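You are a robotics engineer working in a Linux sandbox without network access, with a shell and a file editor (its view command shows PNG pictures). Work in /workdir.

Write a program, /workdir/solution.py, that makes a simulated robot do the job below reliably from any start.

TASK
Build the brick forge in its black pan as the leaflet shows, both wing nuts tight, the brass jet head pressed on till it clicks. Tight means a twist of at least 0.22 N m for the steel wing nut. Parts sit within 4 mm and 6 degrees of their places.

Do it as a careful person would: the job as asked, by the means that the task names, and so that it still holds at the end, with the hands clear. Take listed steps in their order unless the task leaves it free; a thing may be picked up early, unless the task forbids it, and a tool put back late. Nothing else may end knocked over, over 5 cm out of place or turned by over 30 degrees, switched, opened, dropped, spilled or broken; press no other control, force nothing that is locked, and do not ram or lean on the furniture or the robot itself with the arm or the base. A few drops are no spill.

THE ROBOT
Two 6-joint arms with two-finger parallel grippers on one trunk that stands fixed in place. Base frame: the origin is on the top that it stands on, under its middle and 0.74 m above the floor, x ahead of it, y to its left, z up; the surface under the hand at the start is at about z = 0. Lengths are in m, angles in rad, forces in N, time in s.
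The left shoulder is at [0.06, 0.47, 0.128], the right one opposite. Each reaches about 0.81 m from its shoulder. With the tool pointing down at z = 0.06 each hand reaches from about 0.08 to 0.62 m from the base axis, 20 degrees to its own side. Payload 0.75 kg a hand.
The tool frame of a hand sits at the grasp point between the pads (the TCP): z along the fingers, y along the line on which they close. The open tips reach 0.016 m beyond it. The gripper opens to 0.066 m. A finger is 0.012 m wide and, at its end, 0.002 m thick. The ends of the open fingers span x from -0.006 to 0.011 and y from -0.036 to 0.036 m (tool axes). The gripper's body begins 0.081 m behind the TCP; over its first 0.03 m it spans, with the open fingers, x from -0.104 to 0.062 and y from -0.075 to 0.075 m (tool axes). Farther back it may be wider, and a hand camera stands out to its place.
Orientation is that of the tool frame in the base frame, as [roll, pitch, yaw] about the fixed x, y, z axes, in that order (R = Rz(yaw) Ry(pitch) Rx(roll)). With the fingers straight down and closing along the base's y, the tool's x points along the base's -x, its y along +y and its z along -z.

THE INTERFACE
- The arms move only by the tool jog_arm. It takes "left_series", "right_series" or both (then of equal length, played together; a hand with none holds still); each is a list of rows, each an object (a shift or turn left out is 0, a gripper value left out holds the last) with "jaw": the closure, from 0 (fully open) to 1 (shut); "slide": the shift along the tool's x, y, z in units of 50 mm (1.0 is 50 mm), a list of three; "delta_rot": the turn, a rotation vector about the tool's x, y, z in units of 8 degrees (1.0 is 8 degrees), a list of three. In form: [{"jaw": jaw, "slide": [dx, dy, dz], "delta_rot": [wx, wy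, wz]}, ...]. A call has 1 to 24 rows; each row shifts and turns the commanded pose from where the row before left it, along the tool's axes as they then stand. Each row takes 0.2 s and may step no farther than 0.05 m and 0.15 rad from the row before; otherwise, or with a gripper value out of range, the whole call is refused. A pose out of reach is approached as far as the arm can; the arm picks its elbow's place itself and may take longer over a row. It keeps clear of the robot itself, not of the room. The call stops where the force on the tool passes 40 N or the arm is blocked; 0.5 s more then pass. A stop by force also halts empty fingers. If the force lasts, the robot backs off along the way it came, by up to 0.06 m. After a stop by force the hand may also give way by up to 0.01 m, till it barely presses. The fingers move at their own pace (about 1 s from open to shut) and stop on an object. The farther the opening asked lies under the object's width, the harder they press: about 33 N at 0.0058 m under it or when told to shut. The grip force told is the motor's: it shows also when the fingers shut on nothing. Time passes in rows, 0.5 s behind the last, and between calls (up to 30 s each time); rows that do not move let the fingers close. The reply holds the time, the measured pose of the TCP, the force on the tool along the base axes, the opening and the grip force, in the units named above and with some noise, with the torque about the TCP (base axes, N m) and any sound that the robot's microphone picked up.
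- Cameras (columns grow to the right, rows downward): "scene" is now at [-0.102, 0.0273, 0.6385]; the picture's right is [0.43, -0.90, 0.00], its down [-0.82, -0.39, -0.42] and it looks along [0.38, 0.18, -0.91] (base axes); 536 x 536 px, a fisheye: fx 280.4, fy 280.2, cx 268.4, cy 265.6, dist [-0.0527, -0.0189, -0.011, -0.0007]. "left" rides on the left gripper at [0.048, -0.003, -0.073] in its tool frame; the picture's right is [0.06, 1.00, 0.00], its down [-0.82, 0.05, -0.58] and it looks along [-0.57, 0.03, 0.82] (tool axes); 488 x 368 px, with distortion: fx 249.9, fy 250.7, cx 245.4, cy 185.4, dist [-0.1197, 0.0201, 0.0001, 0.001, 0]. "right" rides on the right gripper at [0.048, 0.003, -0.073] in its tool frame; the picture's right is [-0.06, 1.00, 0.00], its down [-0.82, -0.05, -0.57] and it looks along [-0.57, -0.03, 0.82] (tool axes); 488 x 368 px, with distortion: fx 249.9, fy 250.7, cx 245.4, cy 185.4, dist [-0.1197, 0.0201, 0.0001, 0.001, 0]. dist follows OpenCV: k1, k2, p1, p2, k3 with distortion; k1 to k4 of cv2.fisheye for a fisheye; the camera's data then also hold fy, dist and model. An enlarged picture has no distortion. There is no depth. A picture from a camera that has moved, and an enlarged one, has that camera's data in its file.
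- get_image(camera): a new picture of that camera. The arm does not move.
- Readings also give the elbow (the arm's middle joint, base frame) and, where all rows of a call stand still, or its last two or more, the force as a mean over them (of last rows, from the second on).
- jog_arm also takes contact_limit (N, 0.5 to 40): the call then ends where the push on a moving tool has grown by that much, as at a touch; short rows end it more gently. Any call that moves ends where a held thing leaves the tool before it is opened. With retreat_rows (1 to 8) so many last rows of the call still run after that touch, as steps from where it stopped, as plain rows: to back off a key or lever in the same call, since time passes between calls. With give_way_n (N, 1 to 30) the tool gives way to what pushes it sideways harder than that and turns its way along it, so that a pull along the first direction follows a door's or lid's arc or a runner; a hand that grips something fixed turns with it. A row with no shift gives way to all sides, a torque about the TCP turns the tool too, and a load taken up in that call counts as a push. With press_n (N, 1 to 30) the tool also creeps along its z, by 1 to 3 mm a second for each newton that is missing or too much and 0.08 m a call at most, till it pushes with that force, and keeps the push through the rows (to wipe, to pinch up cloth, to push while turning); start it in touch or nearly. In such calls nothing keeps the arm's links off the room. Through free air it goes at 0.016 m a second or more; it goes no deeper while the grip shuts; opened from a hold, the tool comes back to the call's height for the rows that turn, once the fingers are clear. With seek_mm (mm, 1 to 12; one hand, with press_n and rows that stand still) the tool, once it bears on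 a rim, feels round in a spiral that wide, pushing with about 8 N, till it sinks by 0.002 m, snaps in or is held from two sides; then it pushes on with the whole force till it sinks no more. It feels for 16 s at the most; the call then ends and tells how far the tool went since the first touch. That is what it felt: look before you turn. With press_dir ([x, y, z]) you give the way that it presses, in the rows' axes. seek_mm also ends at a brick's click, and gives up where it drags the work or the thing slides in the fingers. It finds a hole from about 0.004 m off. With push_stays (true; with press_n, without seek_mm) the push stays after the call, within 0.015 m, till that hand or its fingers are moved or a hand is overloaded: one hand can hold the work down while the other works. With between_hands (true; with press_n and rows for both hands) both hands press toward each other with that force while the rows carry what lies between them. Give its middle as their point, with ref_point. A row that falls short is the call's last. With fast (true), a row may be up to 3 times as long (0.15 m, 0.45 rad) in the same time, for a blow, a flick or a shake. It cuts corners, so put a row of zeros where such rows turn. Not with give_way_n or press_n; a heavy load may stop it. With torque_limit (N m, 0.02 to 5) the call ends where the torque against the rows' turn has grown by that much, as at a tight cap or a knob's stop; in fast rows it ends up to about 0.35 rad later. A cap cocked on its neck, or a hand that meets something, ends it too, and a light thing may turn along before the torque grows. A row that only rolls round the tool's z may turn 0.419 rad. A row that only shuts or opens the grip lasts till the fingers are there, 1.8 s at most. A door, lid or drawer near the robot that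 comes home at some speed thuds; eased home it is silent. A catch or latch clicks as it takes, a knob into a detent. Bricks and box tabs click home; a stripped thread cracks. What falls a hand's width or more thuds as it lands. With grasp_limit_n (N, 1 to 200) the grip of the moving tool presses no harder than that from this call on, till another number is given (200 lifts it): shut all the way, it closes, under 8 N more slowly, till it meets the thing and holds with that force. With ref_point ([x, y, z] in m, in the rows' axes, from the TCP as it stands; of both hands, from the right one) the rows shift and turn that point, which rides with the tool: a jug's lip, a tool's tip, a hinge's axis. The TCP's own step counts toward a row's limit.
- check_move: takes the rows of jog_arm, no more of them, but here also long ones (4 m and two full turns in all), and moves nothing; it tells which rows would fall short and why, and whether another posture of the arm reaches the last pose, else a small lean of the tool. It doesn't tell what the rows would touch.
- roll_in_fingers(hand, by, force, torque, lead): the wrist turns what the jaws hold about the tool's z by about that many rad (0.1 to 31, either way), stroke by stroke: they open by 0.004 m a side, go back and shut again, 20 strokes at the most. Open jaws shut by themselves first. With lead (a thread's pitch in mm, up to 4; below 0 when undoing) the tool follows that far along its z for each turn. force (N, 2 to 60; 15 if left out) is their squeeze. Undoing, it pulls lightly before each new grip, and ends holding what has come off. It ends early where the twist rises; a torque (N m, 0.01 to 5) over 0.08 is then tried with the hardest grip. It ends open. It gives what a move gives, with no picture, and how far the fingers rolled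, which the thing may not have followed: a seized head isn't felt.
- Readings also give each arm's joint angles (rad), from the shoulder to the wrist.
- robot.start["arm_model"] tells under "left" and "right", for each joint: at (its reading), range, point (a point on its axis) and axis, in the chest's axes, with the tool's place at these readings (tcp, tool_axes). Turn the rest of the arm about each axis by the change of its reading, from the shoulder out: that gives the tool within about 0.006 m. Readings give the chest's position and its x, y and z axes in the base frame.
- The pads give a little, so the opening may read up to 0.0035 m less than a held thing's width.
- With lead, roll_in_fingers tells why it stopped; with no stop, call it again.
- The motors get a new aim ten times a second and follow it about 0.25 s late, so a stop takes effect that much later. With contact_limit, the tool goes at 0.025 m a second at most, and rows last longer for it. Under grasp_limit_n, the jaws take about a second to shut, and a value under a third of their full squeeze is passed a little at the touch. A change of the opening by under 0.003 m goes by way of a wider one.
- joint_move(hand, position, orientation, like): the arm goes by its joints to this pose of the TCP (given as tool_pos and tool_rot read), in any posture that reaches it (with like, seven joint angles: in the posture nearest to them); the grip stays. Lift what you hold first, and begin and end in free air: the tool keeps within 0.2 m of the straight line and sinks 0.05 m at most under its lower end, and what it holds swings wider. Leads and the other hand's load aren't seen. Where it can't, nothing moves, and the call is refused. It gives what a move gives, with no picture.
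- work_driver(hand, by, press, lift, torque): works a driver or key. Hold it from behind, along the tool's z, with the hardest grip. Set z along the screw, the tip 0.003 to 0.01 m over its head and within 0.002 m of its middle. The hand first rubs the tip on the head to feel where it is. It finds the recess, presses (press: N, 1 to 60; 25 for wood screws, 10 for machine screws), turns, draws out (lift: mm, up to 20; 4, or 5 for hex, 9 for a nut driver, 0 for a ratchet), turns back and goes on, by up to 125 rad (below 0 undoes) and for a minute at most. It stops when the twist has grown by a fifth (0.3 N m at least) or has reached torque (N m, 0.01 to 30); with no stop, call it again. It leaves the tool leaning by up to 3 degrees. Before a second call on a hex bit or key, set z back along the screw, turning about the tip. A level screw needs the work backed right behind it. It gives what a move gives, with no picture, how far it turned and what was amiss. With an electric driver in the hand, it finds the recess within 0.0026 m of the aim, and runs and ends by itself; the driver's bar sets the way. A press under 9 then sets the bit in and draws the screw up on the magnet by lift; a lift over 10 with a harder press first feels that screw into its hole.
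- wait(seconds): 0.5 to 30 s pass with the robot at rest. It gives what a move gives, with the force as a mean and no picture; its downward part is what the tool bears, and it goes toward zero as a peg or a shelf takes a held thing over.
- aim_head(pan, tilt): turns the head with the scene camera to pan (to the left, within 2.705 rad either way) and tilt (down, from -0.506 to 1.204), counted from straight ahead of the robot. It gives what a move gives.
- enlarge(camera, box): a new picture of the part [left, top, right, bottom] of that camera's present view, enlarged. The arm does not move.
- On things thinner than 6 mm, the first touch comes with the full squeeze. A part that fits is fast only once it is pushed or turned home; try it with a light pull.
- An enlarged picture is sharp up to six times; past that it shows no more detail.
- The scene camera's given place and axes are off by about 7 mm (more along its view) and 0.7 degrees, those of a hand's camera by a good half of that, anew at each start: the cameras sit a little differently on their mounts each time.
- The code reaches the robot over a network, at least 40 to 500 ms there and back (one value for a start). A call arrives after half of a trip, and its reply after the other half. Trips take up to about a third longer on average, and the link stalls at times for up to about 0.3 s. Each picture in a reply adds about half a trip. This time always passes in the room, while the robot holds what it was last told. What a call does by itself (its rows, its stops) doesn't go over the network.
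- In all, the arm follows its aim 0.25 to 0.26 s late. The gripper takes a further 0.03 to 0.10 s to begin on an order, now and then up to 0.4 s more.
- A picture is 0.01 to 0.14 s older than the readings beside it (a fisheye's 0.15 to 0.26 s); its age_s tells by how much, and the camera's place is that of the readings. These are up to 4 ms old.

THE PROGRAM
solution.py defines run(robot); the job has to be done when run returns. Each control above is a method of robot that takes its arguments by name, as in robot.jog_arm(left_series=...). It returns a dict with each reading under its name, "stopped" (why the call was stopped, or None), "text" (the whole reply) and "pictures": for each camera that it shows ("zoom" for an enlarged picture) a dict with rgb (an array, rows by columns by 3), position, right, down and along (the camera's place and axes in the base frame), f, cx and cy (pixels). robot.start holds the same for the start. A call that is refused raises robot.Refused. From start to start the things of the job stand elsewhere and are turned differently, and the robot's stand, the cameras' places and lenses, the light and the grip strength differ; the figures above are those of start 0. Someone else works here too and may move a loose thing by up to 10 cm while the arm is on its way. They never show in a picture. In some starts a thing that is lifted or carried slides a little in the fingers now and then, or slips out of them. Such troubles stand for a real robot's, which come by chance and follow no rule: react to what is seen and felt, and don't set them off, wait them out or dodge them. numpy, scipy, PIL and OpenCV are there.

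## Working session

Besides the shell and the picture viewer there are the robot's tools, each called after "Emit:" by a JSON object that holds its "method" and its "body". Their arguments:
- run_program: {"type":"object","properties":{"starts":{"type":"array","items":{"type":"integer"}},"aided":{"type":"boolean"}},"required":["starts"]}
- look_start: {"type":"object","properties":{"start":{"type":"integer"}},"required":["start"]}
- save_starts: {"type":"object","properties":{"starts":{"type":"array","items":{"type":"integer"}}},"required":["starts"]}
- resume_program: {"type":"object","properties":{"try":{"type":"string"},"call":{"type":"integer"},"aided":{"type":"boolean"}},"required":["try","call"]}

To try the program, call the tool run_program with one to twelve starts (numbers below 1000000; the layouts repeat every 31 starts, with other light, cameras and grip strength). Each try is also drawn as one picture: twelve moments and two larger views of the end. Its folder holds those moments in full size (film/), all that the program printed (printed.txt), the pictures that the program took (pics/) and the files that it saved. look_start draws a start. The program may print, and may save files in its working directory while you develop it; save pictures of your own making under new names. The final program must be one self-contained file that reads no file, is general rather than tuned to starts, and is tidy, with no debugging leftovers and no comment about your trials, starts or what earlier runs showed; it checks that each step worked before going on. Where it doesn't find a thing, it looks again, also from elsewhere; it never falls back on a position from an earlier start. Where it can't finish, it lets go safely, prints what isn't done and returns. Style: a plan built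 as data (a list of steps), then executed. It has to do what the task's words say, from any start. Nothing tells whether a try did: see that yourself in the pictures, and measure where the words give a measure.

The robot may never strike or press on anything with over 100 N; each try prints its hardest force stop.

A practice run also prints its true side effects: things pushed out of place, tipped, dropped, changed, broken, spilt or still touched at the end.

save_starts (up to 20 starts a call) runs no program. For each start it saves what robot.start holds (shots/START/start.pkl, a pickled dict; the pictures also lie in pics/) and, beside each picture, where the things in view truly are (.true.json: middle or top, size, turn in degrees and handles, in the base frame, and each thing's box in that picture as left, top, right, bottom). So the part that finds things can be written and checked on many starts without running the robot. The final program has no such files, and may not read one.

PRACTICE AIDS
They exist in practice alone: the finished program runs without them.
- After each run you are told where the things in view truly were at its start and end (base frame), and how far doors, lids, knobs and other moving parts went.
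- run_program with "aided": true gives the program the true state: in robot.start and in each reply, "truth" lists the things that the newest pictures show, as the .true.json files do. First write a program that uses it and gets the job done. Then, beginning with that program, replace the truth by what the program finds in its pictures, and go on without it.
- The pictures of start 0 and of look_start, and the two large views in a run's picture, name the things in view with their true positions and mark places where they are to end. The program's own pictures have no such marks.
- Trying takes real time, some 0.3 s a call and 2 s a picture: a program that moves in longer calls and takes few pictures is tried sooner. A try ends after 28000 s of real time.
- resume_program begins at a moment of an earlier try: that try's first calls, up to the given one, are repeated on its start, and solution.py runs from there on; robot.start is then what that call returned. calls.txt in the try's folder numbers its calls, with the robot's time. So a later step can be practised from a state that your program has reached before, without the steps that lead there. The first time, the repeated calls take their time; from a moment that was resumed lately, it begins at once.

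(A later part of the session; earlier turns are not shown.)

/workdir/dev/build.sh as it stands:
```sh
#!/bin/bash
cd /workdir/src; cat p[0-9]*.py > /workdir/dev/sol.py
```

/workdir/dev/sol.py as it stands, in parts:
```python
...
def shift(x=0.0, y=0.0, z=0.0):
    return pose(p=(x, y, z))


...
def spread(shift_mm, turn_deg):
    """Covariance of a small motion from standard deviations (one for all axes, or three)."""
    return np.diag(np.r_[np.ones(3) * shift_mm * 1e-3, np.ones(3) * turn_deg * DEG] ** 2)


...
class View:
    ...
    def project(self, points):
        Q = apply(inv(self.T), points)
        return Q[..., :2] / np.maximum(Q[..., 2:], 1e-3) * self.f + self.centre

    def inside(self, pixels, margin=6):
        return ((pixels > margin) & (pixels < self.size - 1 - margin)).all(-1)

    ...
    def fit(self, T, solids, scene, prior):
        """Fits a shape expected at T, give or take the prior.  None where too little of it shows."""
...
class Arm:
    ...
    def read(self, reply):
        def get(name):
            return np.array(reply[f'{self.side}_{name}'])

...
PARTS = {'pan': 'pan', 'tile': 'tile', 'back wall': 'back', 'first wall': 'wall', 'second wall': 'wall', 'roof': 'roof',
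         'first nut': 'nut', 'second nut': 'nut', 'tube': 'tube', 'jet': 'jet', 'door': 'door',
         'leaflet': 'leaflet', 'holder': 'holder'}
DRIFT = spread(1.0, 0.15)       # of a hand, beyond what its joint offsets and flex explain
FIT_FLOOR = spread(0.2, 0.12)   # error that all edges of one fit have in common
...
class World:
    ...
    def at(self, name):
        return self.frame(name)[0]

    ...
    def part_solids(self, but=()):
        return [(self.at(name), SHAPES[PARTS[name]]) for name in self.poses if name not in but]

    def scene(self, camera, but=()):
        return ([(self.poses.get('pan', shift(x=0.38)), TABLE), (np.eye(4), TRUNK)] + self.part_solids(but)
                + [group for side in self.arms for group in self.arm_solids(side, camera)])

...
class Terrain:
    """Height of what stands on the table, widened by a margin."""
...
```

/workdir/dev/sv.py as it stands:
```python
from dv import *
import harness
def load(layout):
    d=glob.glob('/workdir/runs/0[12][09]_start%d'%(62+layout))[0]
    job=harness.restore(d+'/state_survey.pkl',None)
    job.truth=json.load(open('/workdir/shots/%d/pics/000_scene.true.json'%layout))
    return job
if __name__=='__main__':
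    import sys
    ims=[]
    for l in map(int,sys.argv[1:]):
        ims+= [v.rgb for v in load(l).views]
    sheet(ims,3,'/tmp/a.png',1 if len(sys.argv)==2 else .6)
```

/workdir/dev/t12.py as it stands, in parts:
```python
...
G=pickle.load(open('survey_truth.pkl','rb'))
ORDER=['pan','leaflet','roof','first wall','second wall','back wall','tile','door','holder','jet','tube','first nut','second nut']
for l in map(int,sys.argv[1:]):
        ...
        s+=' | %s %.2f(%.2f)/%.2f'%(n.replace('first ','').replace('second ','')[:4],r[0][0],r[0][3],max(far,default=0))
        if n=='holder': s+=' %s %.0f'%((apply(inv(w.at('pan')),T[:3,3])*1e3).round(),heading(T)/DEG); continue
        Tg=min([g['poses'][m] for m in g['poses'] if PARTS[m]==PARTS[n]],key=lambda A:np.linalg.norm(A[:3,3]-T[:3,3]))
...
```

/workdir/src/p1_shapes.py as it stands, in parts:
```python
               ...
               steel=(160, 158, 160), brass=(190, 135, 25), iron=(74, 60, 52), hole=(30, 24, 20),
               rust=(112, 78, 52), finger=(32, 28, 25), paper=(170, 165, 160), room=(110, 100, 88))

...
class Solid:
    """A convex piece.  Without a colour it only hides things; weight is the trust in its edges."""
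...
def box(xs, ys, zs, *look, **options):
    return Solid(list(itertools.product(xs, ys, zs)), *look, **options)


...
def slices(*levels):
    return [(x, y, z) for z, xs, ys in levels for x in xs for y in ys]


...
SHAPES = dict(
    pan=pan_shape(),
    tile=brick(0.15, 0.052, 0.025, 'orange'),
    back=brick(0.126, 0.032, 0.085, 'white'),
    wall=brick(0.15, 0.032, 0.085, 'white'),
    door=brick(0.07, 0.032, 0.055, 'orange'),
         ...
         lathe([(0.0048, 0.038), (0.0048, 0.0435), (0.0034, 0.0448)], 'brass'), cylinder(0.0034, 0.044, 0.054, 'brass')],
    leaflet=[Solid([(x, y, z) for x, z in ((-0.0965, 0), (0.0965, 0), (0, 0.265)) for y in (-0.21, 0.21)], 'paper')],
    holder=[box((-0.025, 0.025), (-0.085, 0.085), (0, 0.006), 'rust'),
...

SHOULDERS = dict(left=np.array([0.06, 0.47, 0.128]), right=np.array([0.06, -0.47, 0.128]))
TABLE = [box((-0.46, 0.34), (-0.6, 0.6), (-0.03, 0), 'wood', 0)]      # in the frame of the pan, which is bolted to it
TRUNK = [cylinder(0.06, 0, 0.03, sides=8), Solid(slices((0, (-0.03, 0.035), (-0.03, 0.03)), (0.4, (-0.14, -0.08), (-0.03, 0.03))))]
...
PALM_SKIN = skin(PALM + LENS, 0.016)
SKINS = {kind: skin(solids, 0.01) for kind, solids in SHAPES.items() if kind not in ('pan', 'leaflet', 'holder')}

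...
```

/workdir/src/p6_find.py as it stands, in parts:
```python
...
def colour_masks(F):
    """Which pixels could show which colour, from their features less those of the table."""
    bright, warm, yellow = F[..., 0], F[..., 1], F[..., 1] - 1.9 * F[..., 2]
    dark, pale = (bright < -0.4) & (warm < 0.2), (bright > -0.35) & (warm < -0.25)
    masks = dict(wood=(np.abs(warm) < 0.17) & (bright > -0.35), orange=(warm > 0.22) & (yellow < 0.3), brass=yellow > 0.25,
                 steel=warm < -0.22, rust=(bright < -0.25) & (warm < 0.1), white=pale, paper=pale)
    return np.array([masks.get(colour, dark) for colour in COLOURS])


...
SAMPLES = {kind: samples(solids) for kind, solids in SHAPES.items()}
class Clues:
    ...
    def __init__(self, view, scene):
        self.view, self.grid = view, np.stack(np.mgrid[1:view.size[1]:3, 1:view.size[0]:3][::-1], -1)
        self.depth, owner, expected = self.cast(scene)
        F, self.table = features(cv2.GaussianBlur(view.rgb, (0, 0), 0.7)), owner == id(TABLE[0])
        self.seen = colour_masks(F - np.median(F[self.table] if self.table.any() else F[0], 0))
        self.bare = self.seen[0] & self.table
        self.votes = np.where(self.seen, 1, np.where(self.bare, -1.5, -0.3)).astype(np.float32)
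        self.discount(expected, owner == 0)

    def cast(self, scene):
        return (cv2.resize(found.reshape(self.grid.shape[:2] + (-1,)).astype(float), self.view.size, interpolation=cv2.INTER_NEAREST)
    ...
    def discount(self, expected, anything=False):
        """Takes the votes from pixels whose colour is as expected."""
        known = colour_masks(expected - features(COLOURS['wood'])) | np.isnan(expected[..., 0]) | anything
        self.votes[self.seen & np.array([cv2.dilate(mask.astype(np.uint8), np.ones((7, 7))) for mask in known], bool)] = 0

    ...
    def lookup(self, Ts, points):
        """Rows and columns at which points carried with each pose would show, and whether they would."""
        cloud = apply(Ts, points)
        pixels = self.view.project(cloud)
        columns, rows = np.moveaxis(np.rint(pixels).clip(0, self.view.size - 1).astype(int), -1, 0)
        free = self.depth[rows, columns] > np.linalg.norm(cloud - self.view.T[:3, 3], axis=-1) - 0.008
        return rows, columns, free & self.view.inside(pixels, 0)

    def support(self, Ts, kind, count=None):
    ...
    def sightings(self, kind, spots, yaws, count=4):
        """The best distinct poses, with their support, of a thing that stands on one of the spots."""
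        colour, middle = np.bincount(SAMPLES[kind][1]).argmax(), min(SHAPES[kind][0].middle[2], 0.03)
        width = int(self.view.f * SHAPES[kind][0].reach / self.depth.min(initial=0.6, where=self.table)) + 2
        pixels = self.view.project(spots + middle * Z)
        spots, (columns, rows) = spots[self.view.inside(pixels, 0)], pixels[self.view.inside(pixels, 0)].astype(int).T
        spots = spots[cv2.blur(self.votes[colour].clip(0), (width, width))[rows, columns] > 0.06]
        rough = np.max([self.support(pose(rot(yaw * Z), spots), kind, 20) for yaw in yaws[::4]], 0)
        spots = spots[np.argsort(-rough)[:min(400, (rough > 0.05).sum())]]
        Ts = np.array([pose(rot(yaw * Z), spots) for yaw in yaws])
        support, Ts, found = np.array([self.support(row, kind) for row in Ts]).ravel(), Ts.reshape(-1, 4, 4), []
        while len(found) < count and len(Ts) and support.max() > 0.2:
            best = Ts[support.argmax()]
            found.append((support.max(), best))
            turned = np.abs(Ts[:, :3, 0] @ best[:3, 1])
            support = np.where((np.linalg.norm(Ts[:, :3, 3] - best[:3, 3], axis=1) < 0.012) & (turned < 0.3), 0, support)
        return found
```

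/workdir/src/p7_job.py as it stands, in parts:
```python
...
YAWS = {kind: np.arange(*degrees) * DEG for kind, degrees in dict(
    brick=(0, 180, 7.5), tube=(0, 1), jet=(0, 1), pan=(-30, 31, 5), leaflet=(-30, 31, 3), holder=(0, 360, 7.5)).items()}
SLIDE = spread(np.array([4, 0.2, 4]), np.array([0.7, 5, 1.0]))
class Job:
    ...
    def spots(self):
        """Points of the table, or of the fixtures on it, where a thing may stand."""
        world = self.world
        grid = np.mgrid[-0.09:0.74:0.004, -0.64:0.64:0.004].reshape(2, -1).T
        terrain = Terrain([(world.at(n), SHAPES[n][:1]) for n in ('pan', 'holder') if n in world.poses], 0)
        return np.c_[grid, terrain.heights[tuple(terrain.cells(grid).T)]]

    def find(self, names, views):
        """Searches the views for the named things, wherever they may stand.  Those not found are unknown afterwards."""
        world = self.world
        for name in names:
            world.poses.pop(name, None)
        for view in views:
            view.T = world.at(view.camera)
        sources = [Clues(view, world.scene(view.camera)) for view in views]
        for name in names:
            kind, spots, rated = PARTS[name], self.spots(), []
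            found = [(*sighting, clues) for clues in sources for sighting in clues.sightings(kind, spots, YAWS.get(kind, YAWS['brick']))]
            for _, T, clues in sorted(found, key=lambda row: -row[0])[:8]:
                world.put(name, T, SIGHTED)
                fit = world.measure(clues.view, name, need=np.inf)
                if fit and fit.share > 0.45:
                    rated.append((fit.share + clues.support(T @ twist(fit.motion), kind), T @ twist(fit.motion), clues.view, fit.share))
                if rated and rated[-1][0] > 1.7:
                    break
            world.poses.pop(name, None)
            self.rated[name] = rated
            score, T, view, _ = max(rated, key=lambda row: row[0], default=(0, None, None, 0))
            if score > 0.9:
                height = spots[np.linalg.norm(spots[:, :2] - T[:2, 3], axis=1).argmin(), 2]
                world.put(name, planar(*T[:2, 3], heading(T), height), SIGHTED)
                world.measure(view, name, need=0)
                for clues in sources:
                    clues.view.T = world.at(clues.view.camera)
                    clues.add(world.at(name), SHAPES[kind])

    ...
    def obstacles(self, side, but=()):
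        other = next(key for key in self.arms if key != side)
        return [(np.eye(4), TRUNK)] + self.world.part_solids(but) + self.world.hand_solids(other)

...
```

View /tmp/a.png

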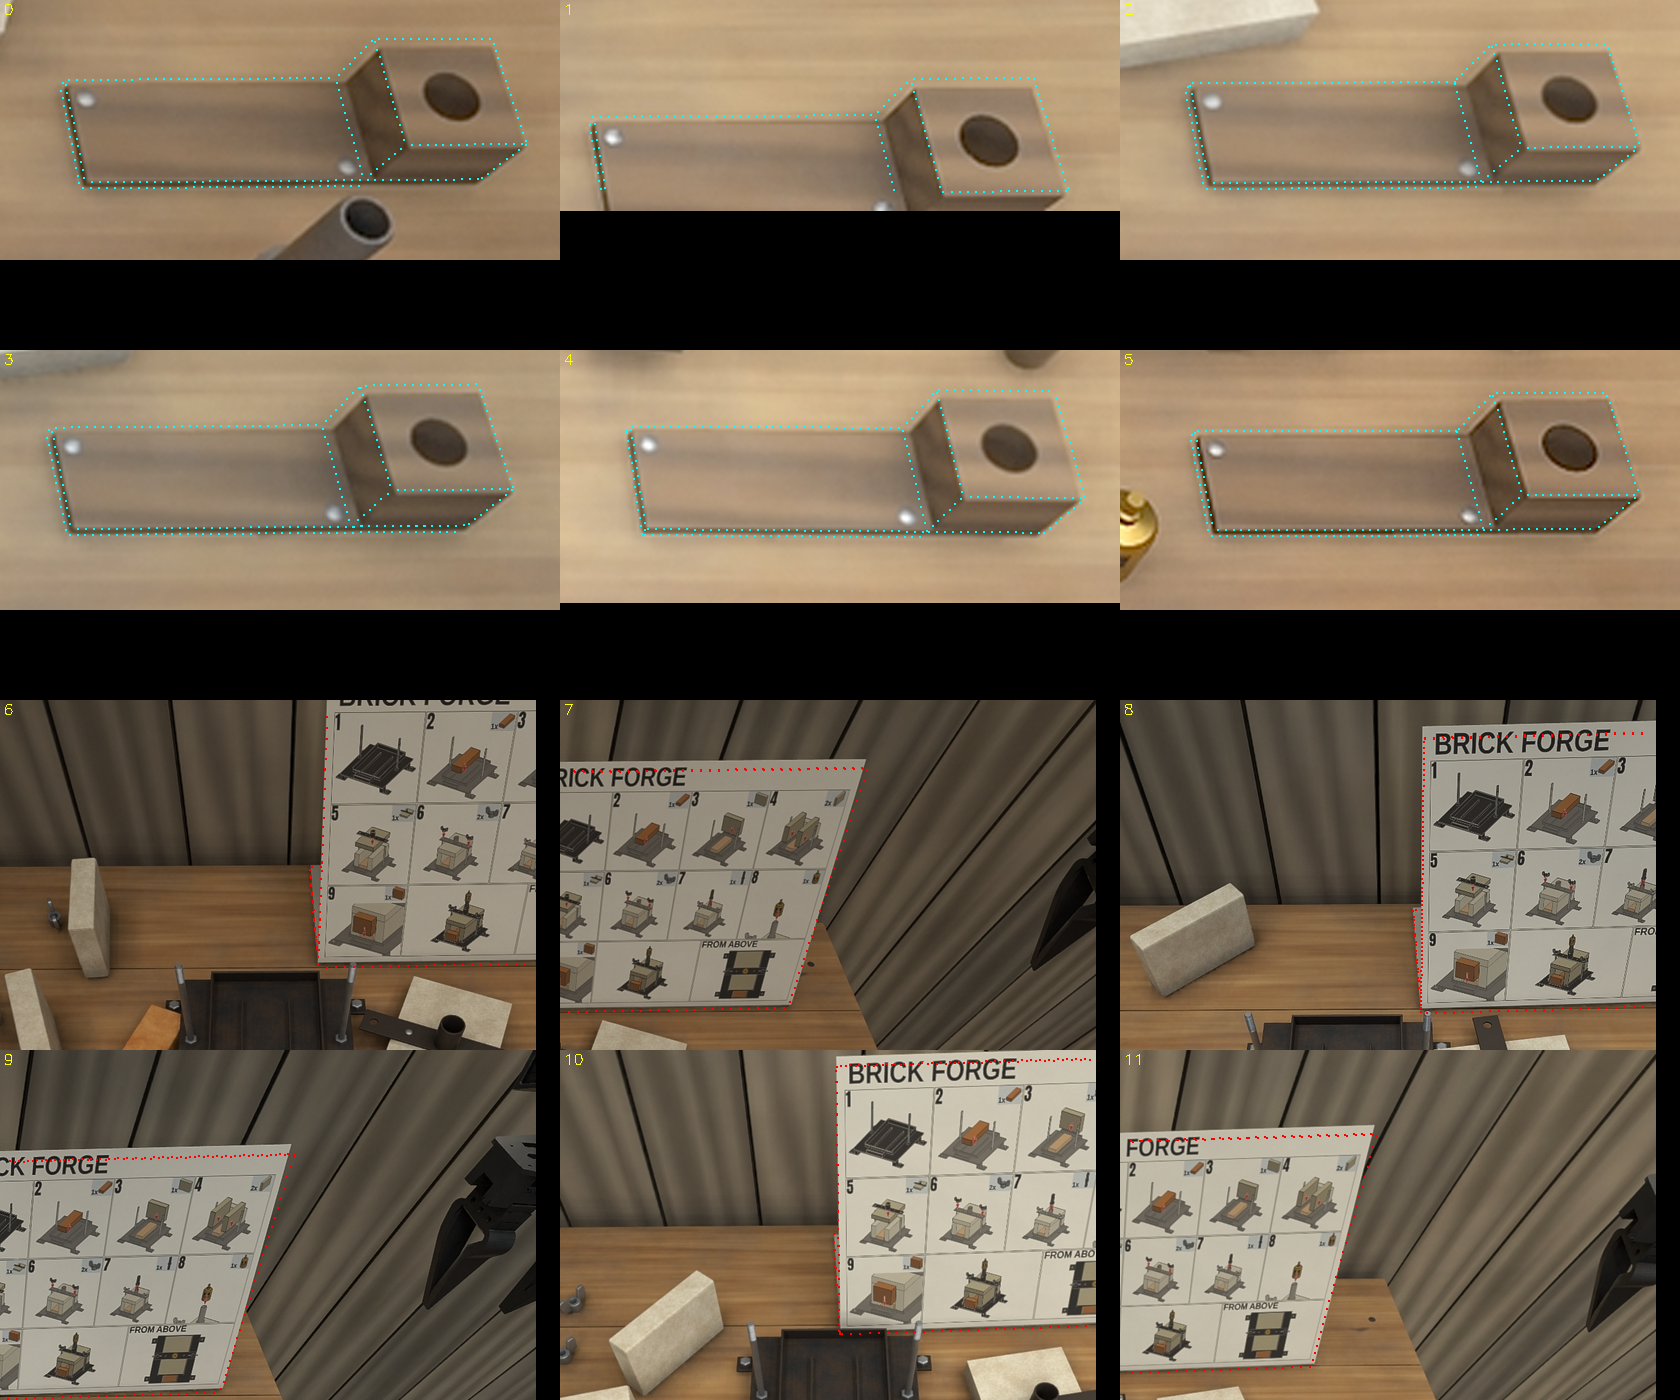

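```bash
cd /workdir; python3 - <<'EOF'
p='/workdir/src/p1_shapes.py'; s=open(p).read()
a=s.index("    leaflet=[Solid("); b=s.index("SHOULDERS = ")
s=s[:a]+"""    leaflet=[Solid(slices((0, (-0.095, -0.093), (-0.21, 0.21)), (0.265, (0.056, 0.058), (-0.21, 0.21))), 'paper'),
             box((-0.093, 0.0965), (-0.21, 0.21), (0, 0.002), 'paper')])

"""+s[b:]
s=s.replace("rust=(112, 78, 52), ","plank=(165, 120, 80), ")
s=s.replace("TABLE = [box((-0.46, 0.34), (-0.6, 0.6), (-0.03, 0), 'wood', 0)]      # in the frame of the pan, which is bolted to it",
"""# The bench and its holder for the tube, in the frame of the pan, which is bolted to it.
TABLE = [box((-0.46, 0.34), (-0.6, 0.6), (-0.03, 0), 'wood', 0)]
HOLDER = [box((-0.176, -0.129), (-0.441, -0.271), (0, 0.006), 'plank'), box((-0.176, -0.129), (-0.441, -0.392), (0.006, 0.04), 'iron')]""")
s=s.replace("('pan', 'leaflet', 'holder')","('pan', 'leaflet')")
open(p,'w').write(s)
p='/workdir/src/p4_world.py'; s=open(p).read()
s=s.replace(""",
         'leaflet': 'leaflet', 'holder': 'holder'}""",""",
         'leaflet': 'leaflet'}""")
s=s.replace("""        return [(self.at(name), SHAPES[PARTS[name]]) for name in self.poses if name not in but]
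""","""        \"\"\"All that stands on the table, but for the parts named.\"\"\"
        fixtures = [(np.eye(4), TRUNK)] + ([(self.at('pan'), HOLDER)] if 'pan' in self.poses else [])
        return fixtures + [(self.at(name), SHAPES[PARTS[name]]) for name in self.poses if name not in but]
""")
s=s.replace("""[(self.poses.get('pan', shift(x=0.38)), TABLE), (np.eye(4), TRUNK)]""","""[(self.poses.get('pan', shift(x=0.38)), TABLE)]""")
open(p,'w').write(s)
p='/workdir/src/p7_job.py'; s=open(p).read()
s=s.replace("[(np.eye(4), TRUNK)] + ","")
s=s.replace("""Terrain([(world.at(n), SHAPES[n][:1]) for n in ('pan', 'holder') if n in world.poses], 0)""","""Terrain([(world.at('pan'), HOLDER[:1])] if 'pan' in world.poses else [], 0)""")
s=s.replace(", holder=(0, 360, 7.5)","")
open(p,'w').write(s)
p='/workdir/src/p6_find.py'; s=open(p).read()
s=s.replace("rust=(bright < -0.25) & (warm < 0.1), ","")
s=s.replace("middle = np.bincount(SAMPLES[kind][1]).argmax(), min(SHAPES[kind][0].middle[2], 0.03)","middle = np.bincount(SAMPLES[kind][1]).argmax(), min(SHAPES[kind][0].middle[2], 0.02)")
open(p,'w').write(s)
p='/workdir/dev/t12.py'; s=open(p).read()
s=s.replace("'holder',","",1).replace("if n=='holder': s+=","if n=='pan': v=job.views[2]; f=v.fit(T,HOLDER,[x for x in w.scene('scene') if x[1] is not HOLDER],spread(1,.1)); s+=' H%.2f'%(f.share if f else -1)\n        if 0: s+=")
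open(p,'w').write(s)
EOF
bash dev/build.sh; cd dev; export OMP_NUM_THREADS=1 OPENBLAS_NUM_THREADS=1; (python3 t12.py 0 1 2 3 4 5 6 7 8 9 > /tmp/o1 2>&1 &  python3 t12.py 10 11 12 13 14 15 16 17 18 19 > /tmp/o2 2>&1; wait); cat /tmp/o1 /tmp/o2 | sed 's#/0.00##g'
```

```text
0 29s  | pan 1.75(0.79) H0.71 | leaf 1.58(0.92) | roof 1.66(0.92) | wall 1.99(0.99) | wall 1.97(0.98) | back 1.96(0.96) | tile 1.93(0.93) | door 1.86(0.86) | jet 1.70(0.90) | tube 1.82(0.85) | nut 1.91(0.91) | nut 1.84(0.85)
1 33s  | pan 1.71(0.77) H0.67 | leaf 1.69(0.99) | roof 1.60(0.92) | wall 1.93(0.93) | wall 1.98(0.99) | back 1.99(0.99) | tile 1.83(0.83) | door 1.86(0.86) | jet 1.74(0.90) | tube 1.85(0.86) | nut 1.87(0.88) | nut 1.91(0.93)
2 35s  | pan 1.70(0.74) H0.75 | leaf 1.66(0.99)/1.23 | roof 1.70(0.93) | wall 1.96(0.98) | wall 1.96(0.96) | back 1.93(0.94) | tile 1.90(0.93) | door 1.96(0.96) | jet 1.89(0.98) | tube 1.83(0.87) | nut 1.87(0.88) | nut 1.73(0.79)
3 35s  | pan 1.72(0.75) H0.70 | leaf 1.65(0.99) | roof 1.65(0.93) | wall 1.89(0.95) | wall 1.89(0.98) | back 1.81(0.87) | tile 1.82(0.84) | door 1.91(0.91) | jet 1.89(0.99) | tube 1.80(0.93) | nut 1.84(0.85) | nut 1.80(0.81)
4 46s  | pan 1.67(0.69) H0.73 | leaf 1.60(0.98)/1.40 | roof 1.64(0.93)/1.15 | wall 1.93(0.97) | wall 1.84(0.98) BAD 201mm 73deg | back 1.61(0.75)/1.55 BAD 333mm 59deg | tile 1.86(0.86) | door 1.97(0.97) | jet 1.63(0.88) | tube 1.70(0.80) | nut 1.86(0.90) | nut 1.74(0.84)
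Traceback (most recent call last):
  File "/workdir/dev/t12.py", line 15, in <module>
    Tg=min([g['poses'][m] for m in g['poses'] if PARTS[m]==PARTS[n]],key=lambda A:np.linalg.norm(A[:3,3]-T[:3,3]))
ValueError: min() iterable argument is empty
10 30s  | pan 1.75(0.79) H0.71 | leaf 1.66(0.97) | roof 1.60(0.93) | wall 1.99(0.99) | wall 1.95(0.95) | back 1.96(0.97) | tile 1.87(0.88) | door 1.96(0.96) | jet 1.74(0.90) | tube 1.35(0.86) | nut 1.89(0.89) | nut 1.55(0.87)
11 29s  | pan 1.74(0.77) H0.73 | leaf 1.71(0.99) | roof 1.69(0.90) | wall 1.99(0.99) | wall 1.91(0.91) | back 1.90(0.95) | tile 1.95(0.95) | door 1.91(0.91) | jet 1.74(0.90) | tube 1.88(0.89) | nut 1.86(0.86) | nut 1.88(0.91)
12 33s  | pan 1.65(0.73) H0.72 | leaf 1.70(0.99) | roof 1.71(0.93) | wall 1.97(0.97) | wall 1.96(0.97) | back 1.98(0.98) | tile 1.92(0.94) | door 1.80(0.81) | jet 1.89(1.00) | tube 1.78(0.85) | nut 1.86(0.88) | nut 1.91(0.92)
13 32s  | pan 1.77(0.78) H0.71 | leaf 1.70(1.00) | roof 1.62(0.90) | wall 1.91(0.91) | wall 1.93(0.95) | back 1.98(0.98) | tile 1.96(0.96) | door 1.95(0.95) | jet 1.74(0.91) | tube 1.69(0.80) | nut 1.86(0.87) | nut 1.86(0.88)
14 44s  | pan 1.71(0.75) H0.69 | leaf 1.65(0.99)/1.40 | roof 1.68(0.91) | wall 1.95(0.96) | wall 1.94(0.96) | back 1.95(0.95) | tile 1.89(0.89) | door 1.96(0.96) | jet 1.73(0.97) | tube 1.69(0.86) | nut 1.75(0.81) | nut 1.88(0.92)
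15 44s  | pan 1.67(0.70) H0.73 | leaf 1.67(0.99) | roof 1.55(0.92) | wall 1.95(0.97) | wall 1.99(0.99) | back 1.90(0.98) | tile 1.71(0.71) | door 1.96(0.96) | jet 1.79(0.97) | tube 1.85(0.89) | nut 1.80(0.81) | nut 1.77(0.81)
16 42s  | pan 1.73(0.78) H0.73 | leaf 1.63(0.93) | roof 1.64(0.95) | wall 1.99(0.99) | wall 1.97(0.97) | back 1.89(0.89) | tile 1.89(0.89) | door 1.89(0.89) | jet 1.51(0.71) | tube 1.78(0.78) | nut 1.82(0.86) | nut 1.84(0.88)
17 37s  | pan 1.73(0.74) H0.70 | leaf 1.63(1.00) | roof 1.72(0.94) | wall 1.95(0.95) | wall 1.92(0.92) | back 1.89(0.97) | tile 1.92(0.97) | door 1.90(0.90) | jet 1.71(0.94) | tube 1.86(0.88) | nut 1.87(0.90) | nut 1.79(0.87)
18 40s  | pan 1.70(0.74) H0.74 | leaf 1.65(0.99) | roof 1.65(0.89) | wall 1.99(0.99) | wall 1.93(0.98) | back 1.99(0.99) | tile 1.95(0.95) | door 1.95(0.95) | jet 1.79(0.95) | tube 1.69(0.89) | nut 1.87(0.88) | nut 1.83(0.83)
19 38s  | pan 1.68(0.74) H0.76 | leaf 1.63(0.99) | roof 1.68(0.91)/1.22 | wall 1.96(0.96) | wall 1.97(0.99) | back 1.96(0.96) | tile 1.82(0.82) | door 1.93(0.93) | jet 1.77(0.97) | tube 1.85(0.85) | nut 1.89(0.90) | nut 1.89(0.90)
```

```bash
cd /workdir; python3 - <<'EOF'
p='/workdir/src/p7_job.py'; s=open(p).read()
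s=s.replace("""                if rated and rated[-1][0] > 1.7:
                    break
""","")
open(p,'w').write(s)
p='/workdir/dev/t12.py'; s=open(p).read()
s=s.replace("        Tg=min(","        if n=='leaflet': continue\n        Tg=min(")
open(p,'w').write(s)
EOF
bash dev/build.sh; cd dev; export OMP_NUM_THREADS=1 OPENBLAS_NUM_THREADS=1; (python3 t12.py 4 5 6 7 1 > /tmp/o1 2>&1 &  python3 t12.py 8 9 15 3 2 > /tmp/o2 2>&1; wait); cat /tmp/o1 /tmp/o2 | sed 's#/0.00##g'
```

```text
4 52s  | pan 1.67(0.69) H0.72 | leaf 1.60(0.98)/1.40 | roof 1.64(0.93)/1.15 | wall 1.96(0.97)/1.82 | wall 1.84(0.98)/1.82 BAD 201mm 73deg | back 1.60(0.74)/1.53 BAD 333mm 59deg | tile 1.88(0.89) | door 1.97(0.97) | jet 1.63(0.88) | tube 1.70(0.82) | nut 1.88(0.93)/1.78 | nut 1.78(0.85)
5 37s  | pan 1.79(0.83) H0.69 | leaf 1.55(0.87) | roof 1.69(0.91)/1.21 | wall 1.99(0.99)/1.99 | wall 1.99(0.99)/1.51 | back 1.98(0.99) | tile 1.73(0.73)/1.31 | door 1.87(0.87) | jet 1.71(0.91) | tube 1.86(0.89) | nut 1.90(0.91)/1.82 | nut 1.90(0.90)/1.20
6 37s  | pan 1.69(0.76) H0.73 | leaf 1.62(0.91) | roof 1.71(0.92)/1.21 | wall 1.99(0.99)/1.96 | wall 1.96(0.96)/1.87 | back 1.99(1.00)/1.59 | tile 1.81(0.81) | door 1.94(0.94) | jet 1.38(0.76) | tube 1.70(0.87) | nut 1.90(0.90)/1.85 | nut 1.81(0.83)/0.85
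7 39s  | pan 1.73(0.77) H0.71 | leaf 1.66(0.99) | roof 1.73(0.92) | wall 1.93(0.93)/1.93 | wall 1.94(0.94)/1.80 | back 1.97(0.97) | tile 1.78(0.82)/1.53 | door 1.86(0.86) | jet 1.72(0.89) | tube 1.88(0.89) | nut 1.81(0.81)/1.79 | nut 1.81(0.82)
1 42s  | pan 1.72(0.78) H0.67 | leaf 1.69(0.99) | roof 1.60(0.92) | wall 1.98(0.98)/1.95 | wall 1.96(0.97)/1.37 | back 1.99(0.99) | tile 1.87(0.87) | door 1.87(0.87) | jet 1.79(0.92) | tube 1.87(0.88) | nut 1.92(0.94)/1.88 | nut 1.88(0.88)
8 54s  | pan 1.69(0.75) H0.72 | leaf 1.70(1.00) | roof 1.68(0.93) | wall 1.89(0.92)/1.87 | wall 1.97(0.97)/1.69 | back 1.92(0.94)/0.98 | tile 1.84(0.84) | door 1.88(0.92) | jet 1.78(0.97) | tube 1.86(0.89) | nut 1.83(0.85)/1.82 | nut 1.86(0.88)
9 35s  | pan 1.77(0.80) H0.75 | leaf 1.63(0.98)/1.53 | roof 1.61(0.94) | wall 1.98(0.98)/1.98 | wall 1.98(0.98) | back 1.96(0.96) | tile 1.92(0.93)/1.60 | door 1.96(0.96) | jet 1.79(0.94) | tube 1.86(0.92) | nut 1.89(0.90)/1.87 | nut 1.87(0.89)
15 33s  | pan 1.67(0.70) H0.73 | leaf 1.67(0.99) | roof 1.55(0.92) | wall 1.98(0.99)/1.95 | wall 1.95(0.96)/1.64 | back 1.90(0.98) | tile 1.70(0.70) | door 1.96(0.96) | jet 1.82(0.99) | tube 1.86(0.90)/1.28 | nut 1.82(0.85)/1.80 | nut 1.81(0.86)
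3 34s  | pan 1.74(0.76) H0.70 | leaf 1.65(0.98) | roof 1.64(0.92) | wall 1.91(0.96)/1.89 | wall 1.89(0.98)/1.34 | back 1.82(0.88) | tile 1.82(0.84) | door 1.95(0.95) | jet 1.89(0.99) | tube 1.80(0.94) | nut 1.90(0.92)/1.80 | nut 1.85(0.86)/0.72
2 37s  | pan 1.72(0.76) H0.75 | leaf 1.66(0.99)/1.24 | roof 1.70(0.93) | wall 1.96(0.98)/1.96 | wall 1.96(0.96)/1.59 | back 1.96(0.97) | tile 1.90(0.94)/1.42 | door 1.96(0.96) | jet 1.89(0.98) | tube 1.83(0.87) | nut 1.90(0.91)/1.74 | nut 1.75(0.80)
```

View /tmp/f4.png

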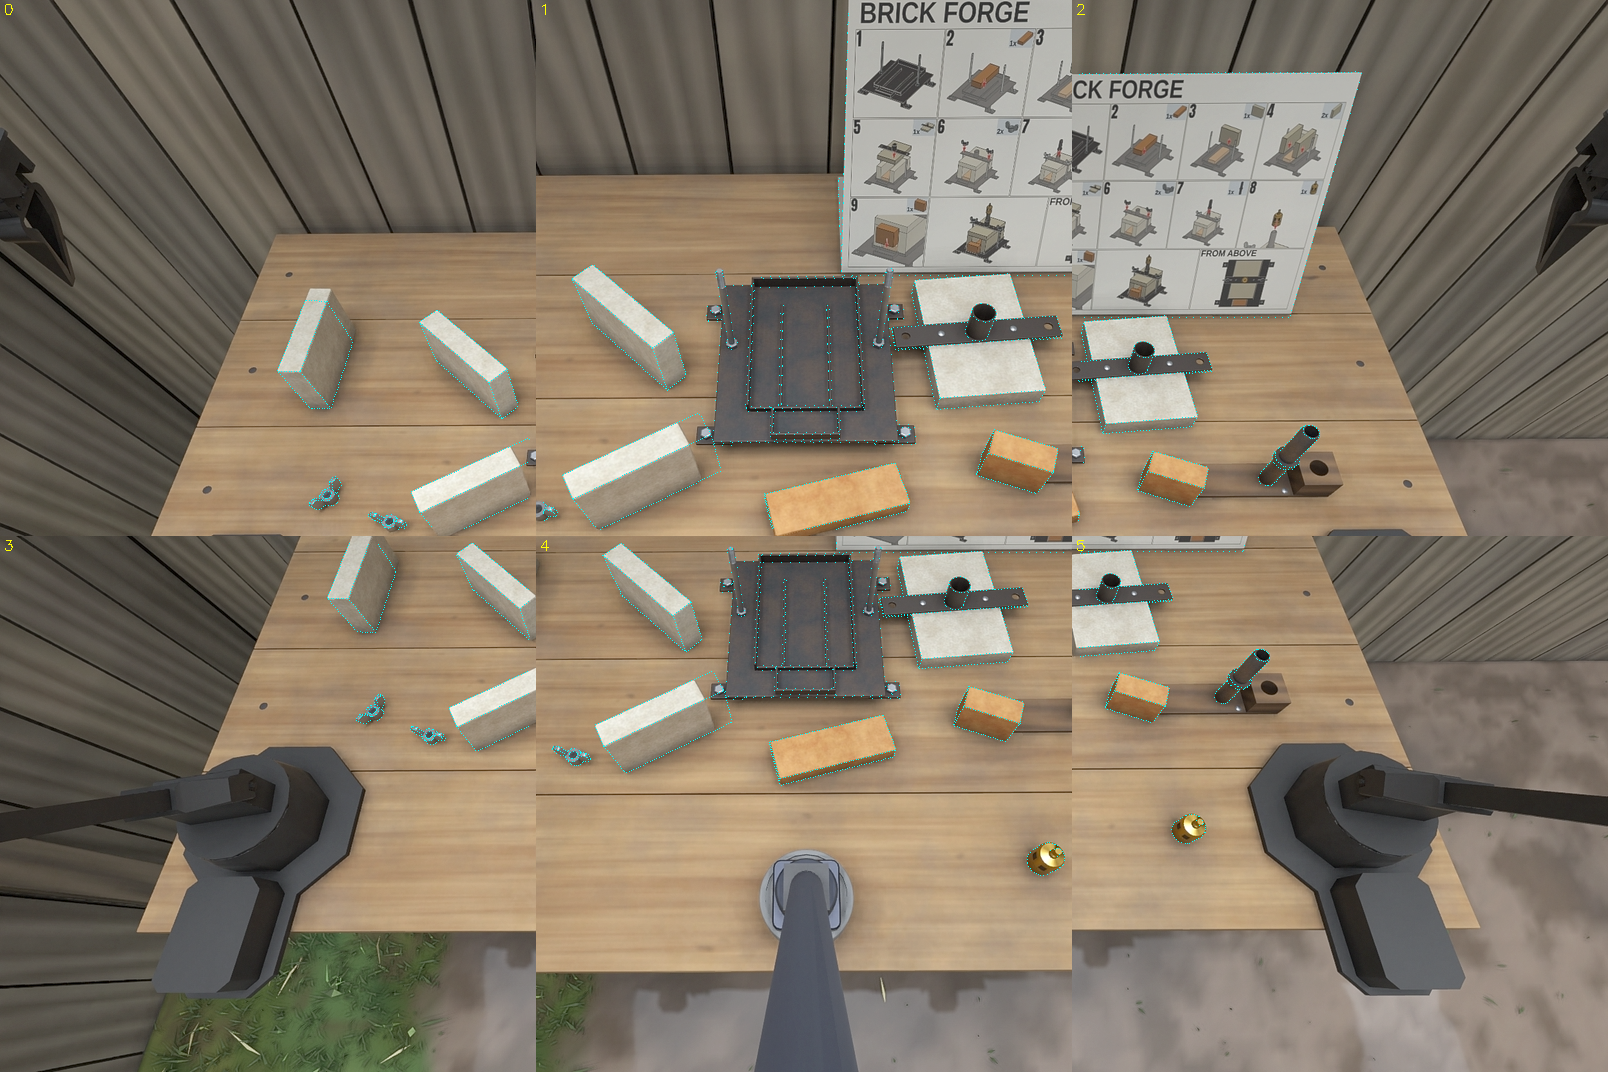

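```bash
cd /workdir; python3 - <<'EOF'
p='/workdir/src/p6_find.py'; s=open(p).read()
s=s.replace("""        self.discount(expected, owner == 0)
""","""        self.discount(expected, owner == 0)
        self.votes[:, [0, -1]] = self.votes[:, :, [0, -1]] = -0.2       # the rim stands for all beyond the picture
""")
s=s.replace("""and whether they would.""","""and whether nothing hides them.""")
s=s.replace("""        pixels = self.view.project(cloud)
        columns, rows = np.moveaxis(np.rint(pixels).clip(0, self.view.size - 1).astype(int), -1, 0)
        free = self.depth[rows, columns] > np.linalg.norm(cloud - self.view.T[:3, 3], axis=-1) - 0.008
        return rows, columns, free & self.view.inside(pixels, 0)
""","""        columns, rows = np.moveaxis(np.rint(self.view.project(cloud)).clip(0, self.view.size - 1).astype(int), -1, 0)
        return rows, columns, self.depth[rows, columns] > np.linalg.norm(cloud - self.view.T[:3, 3], axis=-1) - 0.008
""")
s=s.replace("""        self.bare = self.seen[0] & self.table
""","""        self.seen[:, [0, -1]] = self.seen[:, :, [0, -1]] = False        # the rim stands for all beyond the picture
        self.bare = self.seen[0] & self.table
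""").replace("""        self.votes[:, [0, -1]] = self.votes[:, :, [0, -1]] = -0.2       # the rim stands for all beyond the picture
""","")
open(p,'w').write(s)
EOF
bash dev/build.sh; cd dev; export OMP_NUM_THREADS=1 OPENBLAS_NUM_THREADS=1; (python3 t12.py 4 5 6 7 1 0 10 11 12 13 > /tmp/o1 2>&1 &  python3 t12.py 8 9 15 3 2 14 16 17 18 19 > /tmp/o2 2>&1; wait); cat /tmp/o1 /tmp/o2 | sed 's#/0.00##g; s#([01]...)##g; s# H0...##'; sed -n 1,60p /workdir/runs/013_start0/../014_start0/log.txt | cut -c1-170 | head -5; ls /workdir/runs/013_start0 | head -30
```

```text
4 39s  | pan 1.67 | leaf 1.29/1.17 | roof 1.65 | wall 1.96/1.81 | wall 1.81 | back 1.97 | tile 1.91 | door 1.97 | jet 1.66 | tube 1.70 | nut 1.88/1.77 | nut 1.77
5 34s  | pan 1.79 | leaf 1.55 | roof 1.69 | wall 1.99/1.99 | wall 1.99/1.51 | back 1.98 | tile 1.73/1.11 | door 1.87 | jet 1.71 | tube 1.86 | nut 1.90/1.82 | nut 1.90
6 44s  | pan 1.69 | leaf 1.62 | roof 1.73 | wall 1.99/1.96 | wall 1.96 | back 1.98 | tile 1.81 | door 1.95 | jet 1.38 | tube 1.72 | nut 1.89/1.87 | nut 1.82/0.86
7 53s  | pan 1.73 | leaf 1.41/1.15 | roof 1.72 | wall 1.94/1.94 | wall 1.94/1.63 | back 1.97 | tile 1.76 | door 1.87 | jet 1.72 | tube 1.88/1.25 | nut 1.80/1.77 | nut 1.78
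1 47s  | pan 1.73 | leaf 1.45 | roof 1.60 | wall 1.98/1.95 | wall 1.96/1.30 | back 1.99 | tile 1.87 | door 1.87 | jet 1.78 | tube 1.86 | nut 1.91/1.87 | nut 1.87
0 40s  | pan 1.76 | leaf 1.57 | roof 1.67 | wall 1.99/1.98 | wall 1.98 | back 1.96 | tile 1.93 | door 1.88 | jet 1.75 | tube 1.81/1.20 | nut 1.92/1.85 | nut 1.85
10 47s  | pan 1.76 | leaf 1.63 | roof 1.56 | wall 1.99/1.97 | wall 1.96 | back 1.95 | tile 1.87 | door 1.97 | jet 1.80 | tube 1.36 | nut 1.91/1.55 | nut 1.55
11 41s  | pan 1.76 | leaf 1.70/0.85 | roof 1.69 | wall 1.99/1.93 | wall 1.91 | back 1.91 | tile 1.95 | door 1.95 | jet 1.76 | tube 1.90 | nut 1.88/1.84 | nut 1.87
12 44s  | pan 1.65 | leaf 1.57 | roof 1.69 | wall 1.97/1.96 | wall 1.96/1.64 | back 1.99 | tile 1.92/1.70 | door 1.80/1.01 | jet 1.88 | tube 1.79 | nut 1.91/1.84 | nut 1.84
13 48s  | pan 1.82 | leaf 1.48/0.75 | roof 1.62 | wall 1.94/1.91 | wall 1.91/1.45 | back 1.98 | tile 1.96 | door 1.95 | jet 1.76 | tube 1.70 | nut 1.88/1.85 | nut 1.86
8 39s  | pan 1.69 | leaf 1.50 | roof 1.68 | wall 1.97/1.88 | wall 1.88/1.69 | back 1.92 | tile 1.84 | door 1.87 | jet 1.75 | tube 1.86 | nut 1.84/1.83 | nut 1.85
9 34s  | pan 1.77 | leaf 1.61/0.97 | roof 1.53 | wall 1.98/1.98 | wall 1.98/1.35 | back 1.96 | tile 1.92 | door 1.97 | jet 1.77 | tube 1.85 | nut 1.89/1.86 | nut 1.86
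15 40s  | pan 1.66 | leaf 1.50/1.13 | roof 1.47/1.04 | wall 1.98/1.95 | wall 1.95/1.64 | back 1.90 | tile 1.71 | door 1.96 | jet 1.82 | tube 1.87 | nut 1.83/1.81 | nut 1.81
3 50s  | pan 1.74 | leaf 1.46 | roof 1.65 | wall 1.91/1.89 | wall 1.89/1.35 | back 1.82 | tile 1.82 | door 1.95 | jet 1.88 | tube 1.78 | nut 1.89/1.80 | nut 1.83/0.77
2 45s  | pan 1.72 | leaf 1.19/0.70 | roof 1.70 | wall 1.96/1.95 | wall 1.96/1.59 | back 1.97 | tile 1.91 | door 1.96 | jet 1.90 | tube 1.83 | nut 1.89/1.74 | nut 1.74
14 41s  | pan 1.71 | leaf 1.44 | roof 1.67 | wall 1.95/1.94 | wall 1.94/1.38 | back 1.95 | tile 1.92 | door 1.98 | jet 1.72 | tube 1.69 | nut 1.88/1.75 | nut 1.75
16 42s  | pan 1.73 | leaf 1.64/0.94 | roof 1.63 | wall 1.99/1.97 | wall 1.97/1.66 | back 1.89 | tile 1.90 | door 1.90 | jet 1.56 | tube 1.83 | nut 1.85/1.84 | nut 1.85/1.08
17 39s  | pan 1.73 | leaf 1.32/0.78 | roof 1.73 | wall 1.95/1.93 | wall 1.93/1.53 | back 1.89 | tile 1.93 | door 1.91 | jet 1.67 | tube 1.86 | nut 1.88/1.86 | nut 1.86
18 41s  | pan 1.71 | leaf 1.50 | roof 1.65 | wall 1.99/1.93 | wall 1.93 | back 1.99 | tile 1.96 | door 1.97 | jet 1.79 | tube 1.71 | nut 1.88/1.85 | nut 1.84
19 47s  | pan 1.68 | leaf 1.44/1.00 | roof 1.69 | wall 1.98/1.96 | wall 1.97 | back 1.96 | tile 1.87 | door 1.94 | jet 1.83 | tube 1.90 | nut 1.93/1.92 | nut 1.92/0.70
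[316 493]   mv left 23 err [0.2, -1.2, -1.5, 0.1, 0.3, -0.1] F [0.6, -0.2, -1.3] 
[316 493] miss 2.260134609930154
[317 494]   mv left 1 err [1.1, 0.6, 0.9, -0.1, -0.1, 0.0] F [-4.9, 5.8, -2.7] 
[318 495]   mv left 1 err [-0.4, 0.6, 0.8, 0.0, -0.1, -0.1] F [-4.5, 4.9, -1.8] 
[319 495] look left | pan 0.85/42  | roof 0.82/91 [0.6, -0.0, -1.7, -0.0, 0.2, -0.0] | second nut 0.87/164 
calls.txt
film
film.png
log.txt
pics
printed.txt
recs.pkl
solution.py
state_nutheld.pkl
state_nuton.pkl
state_nutover.pkl
state_nutturned.pkl
v0256.jpg
v0263.jpg
v0268.jpg
v0269.jpg
v0276.jpg
v0277.jpg
v0279.jpg
v0281.jpg
v0286.jpg
v0287.jpg
v0292.jpg
v0293.jpg
v0294.jpg
v0297.jpg
v0298.jpg
v0303.jpg
v0304.jpg
v0306.jpg
```

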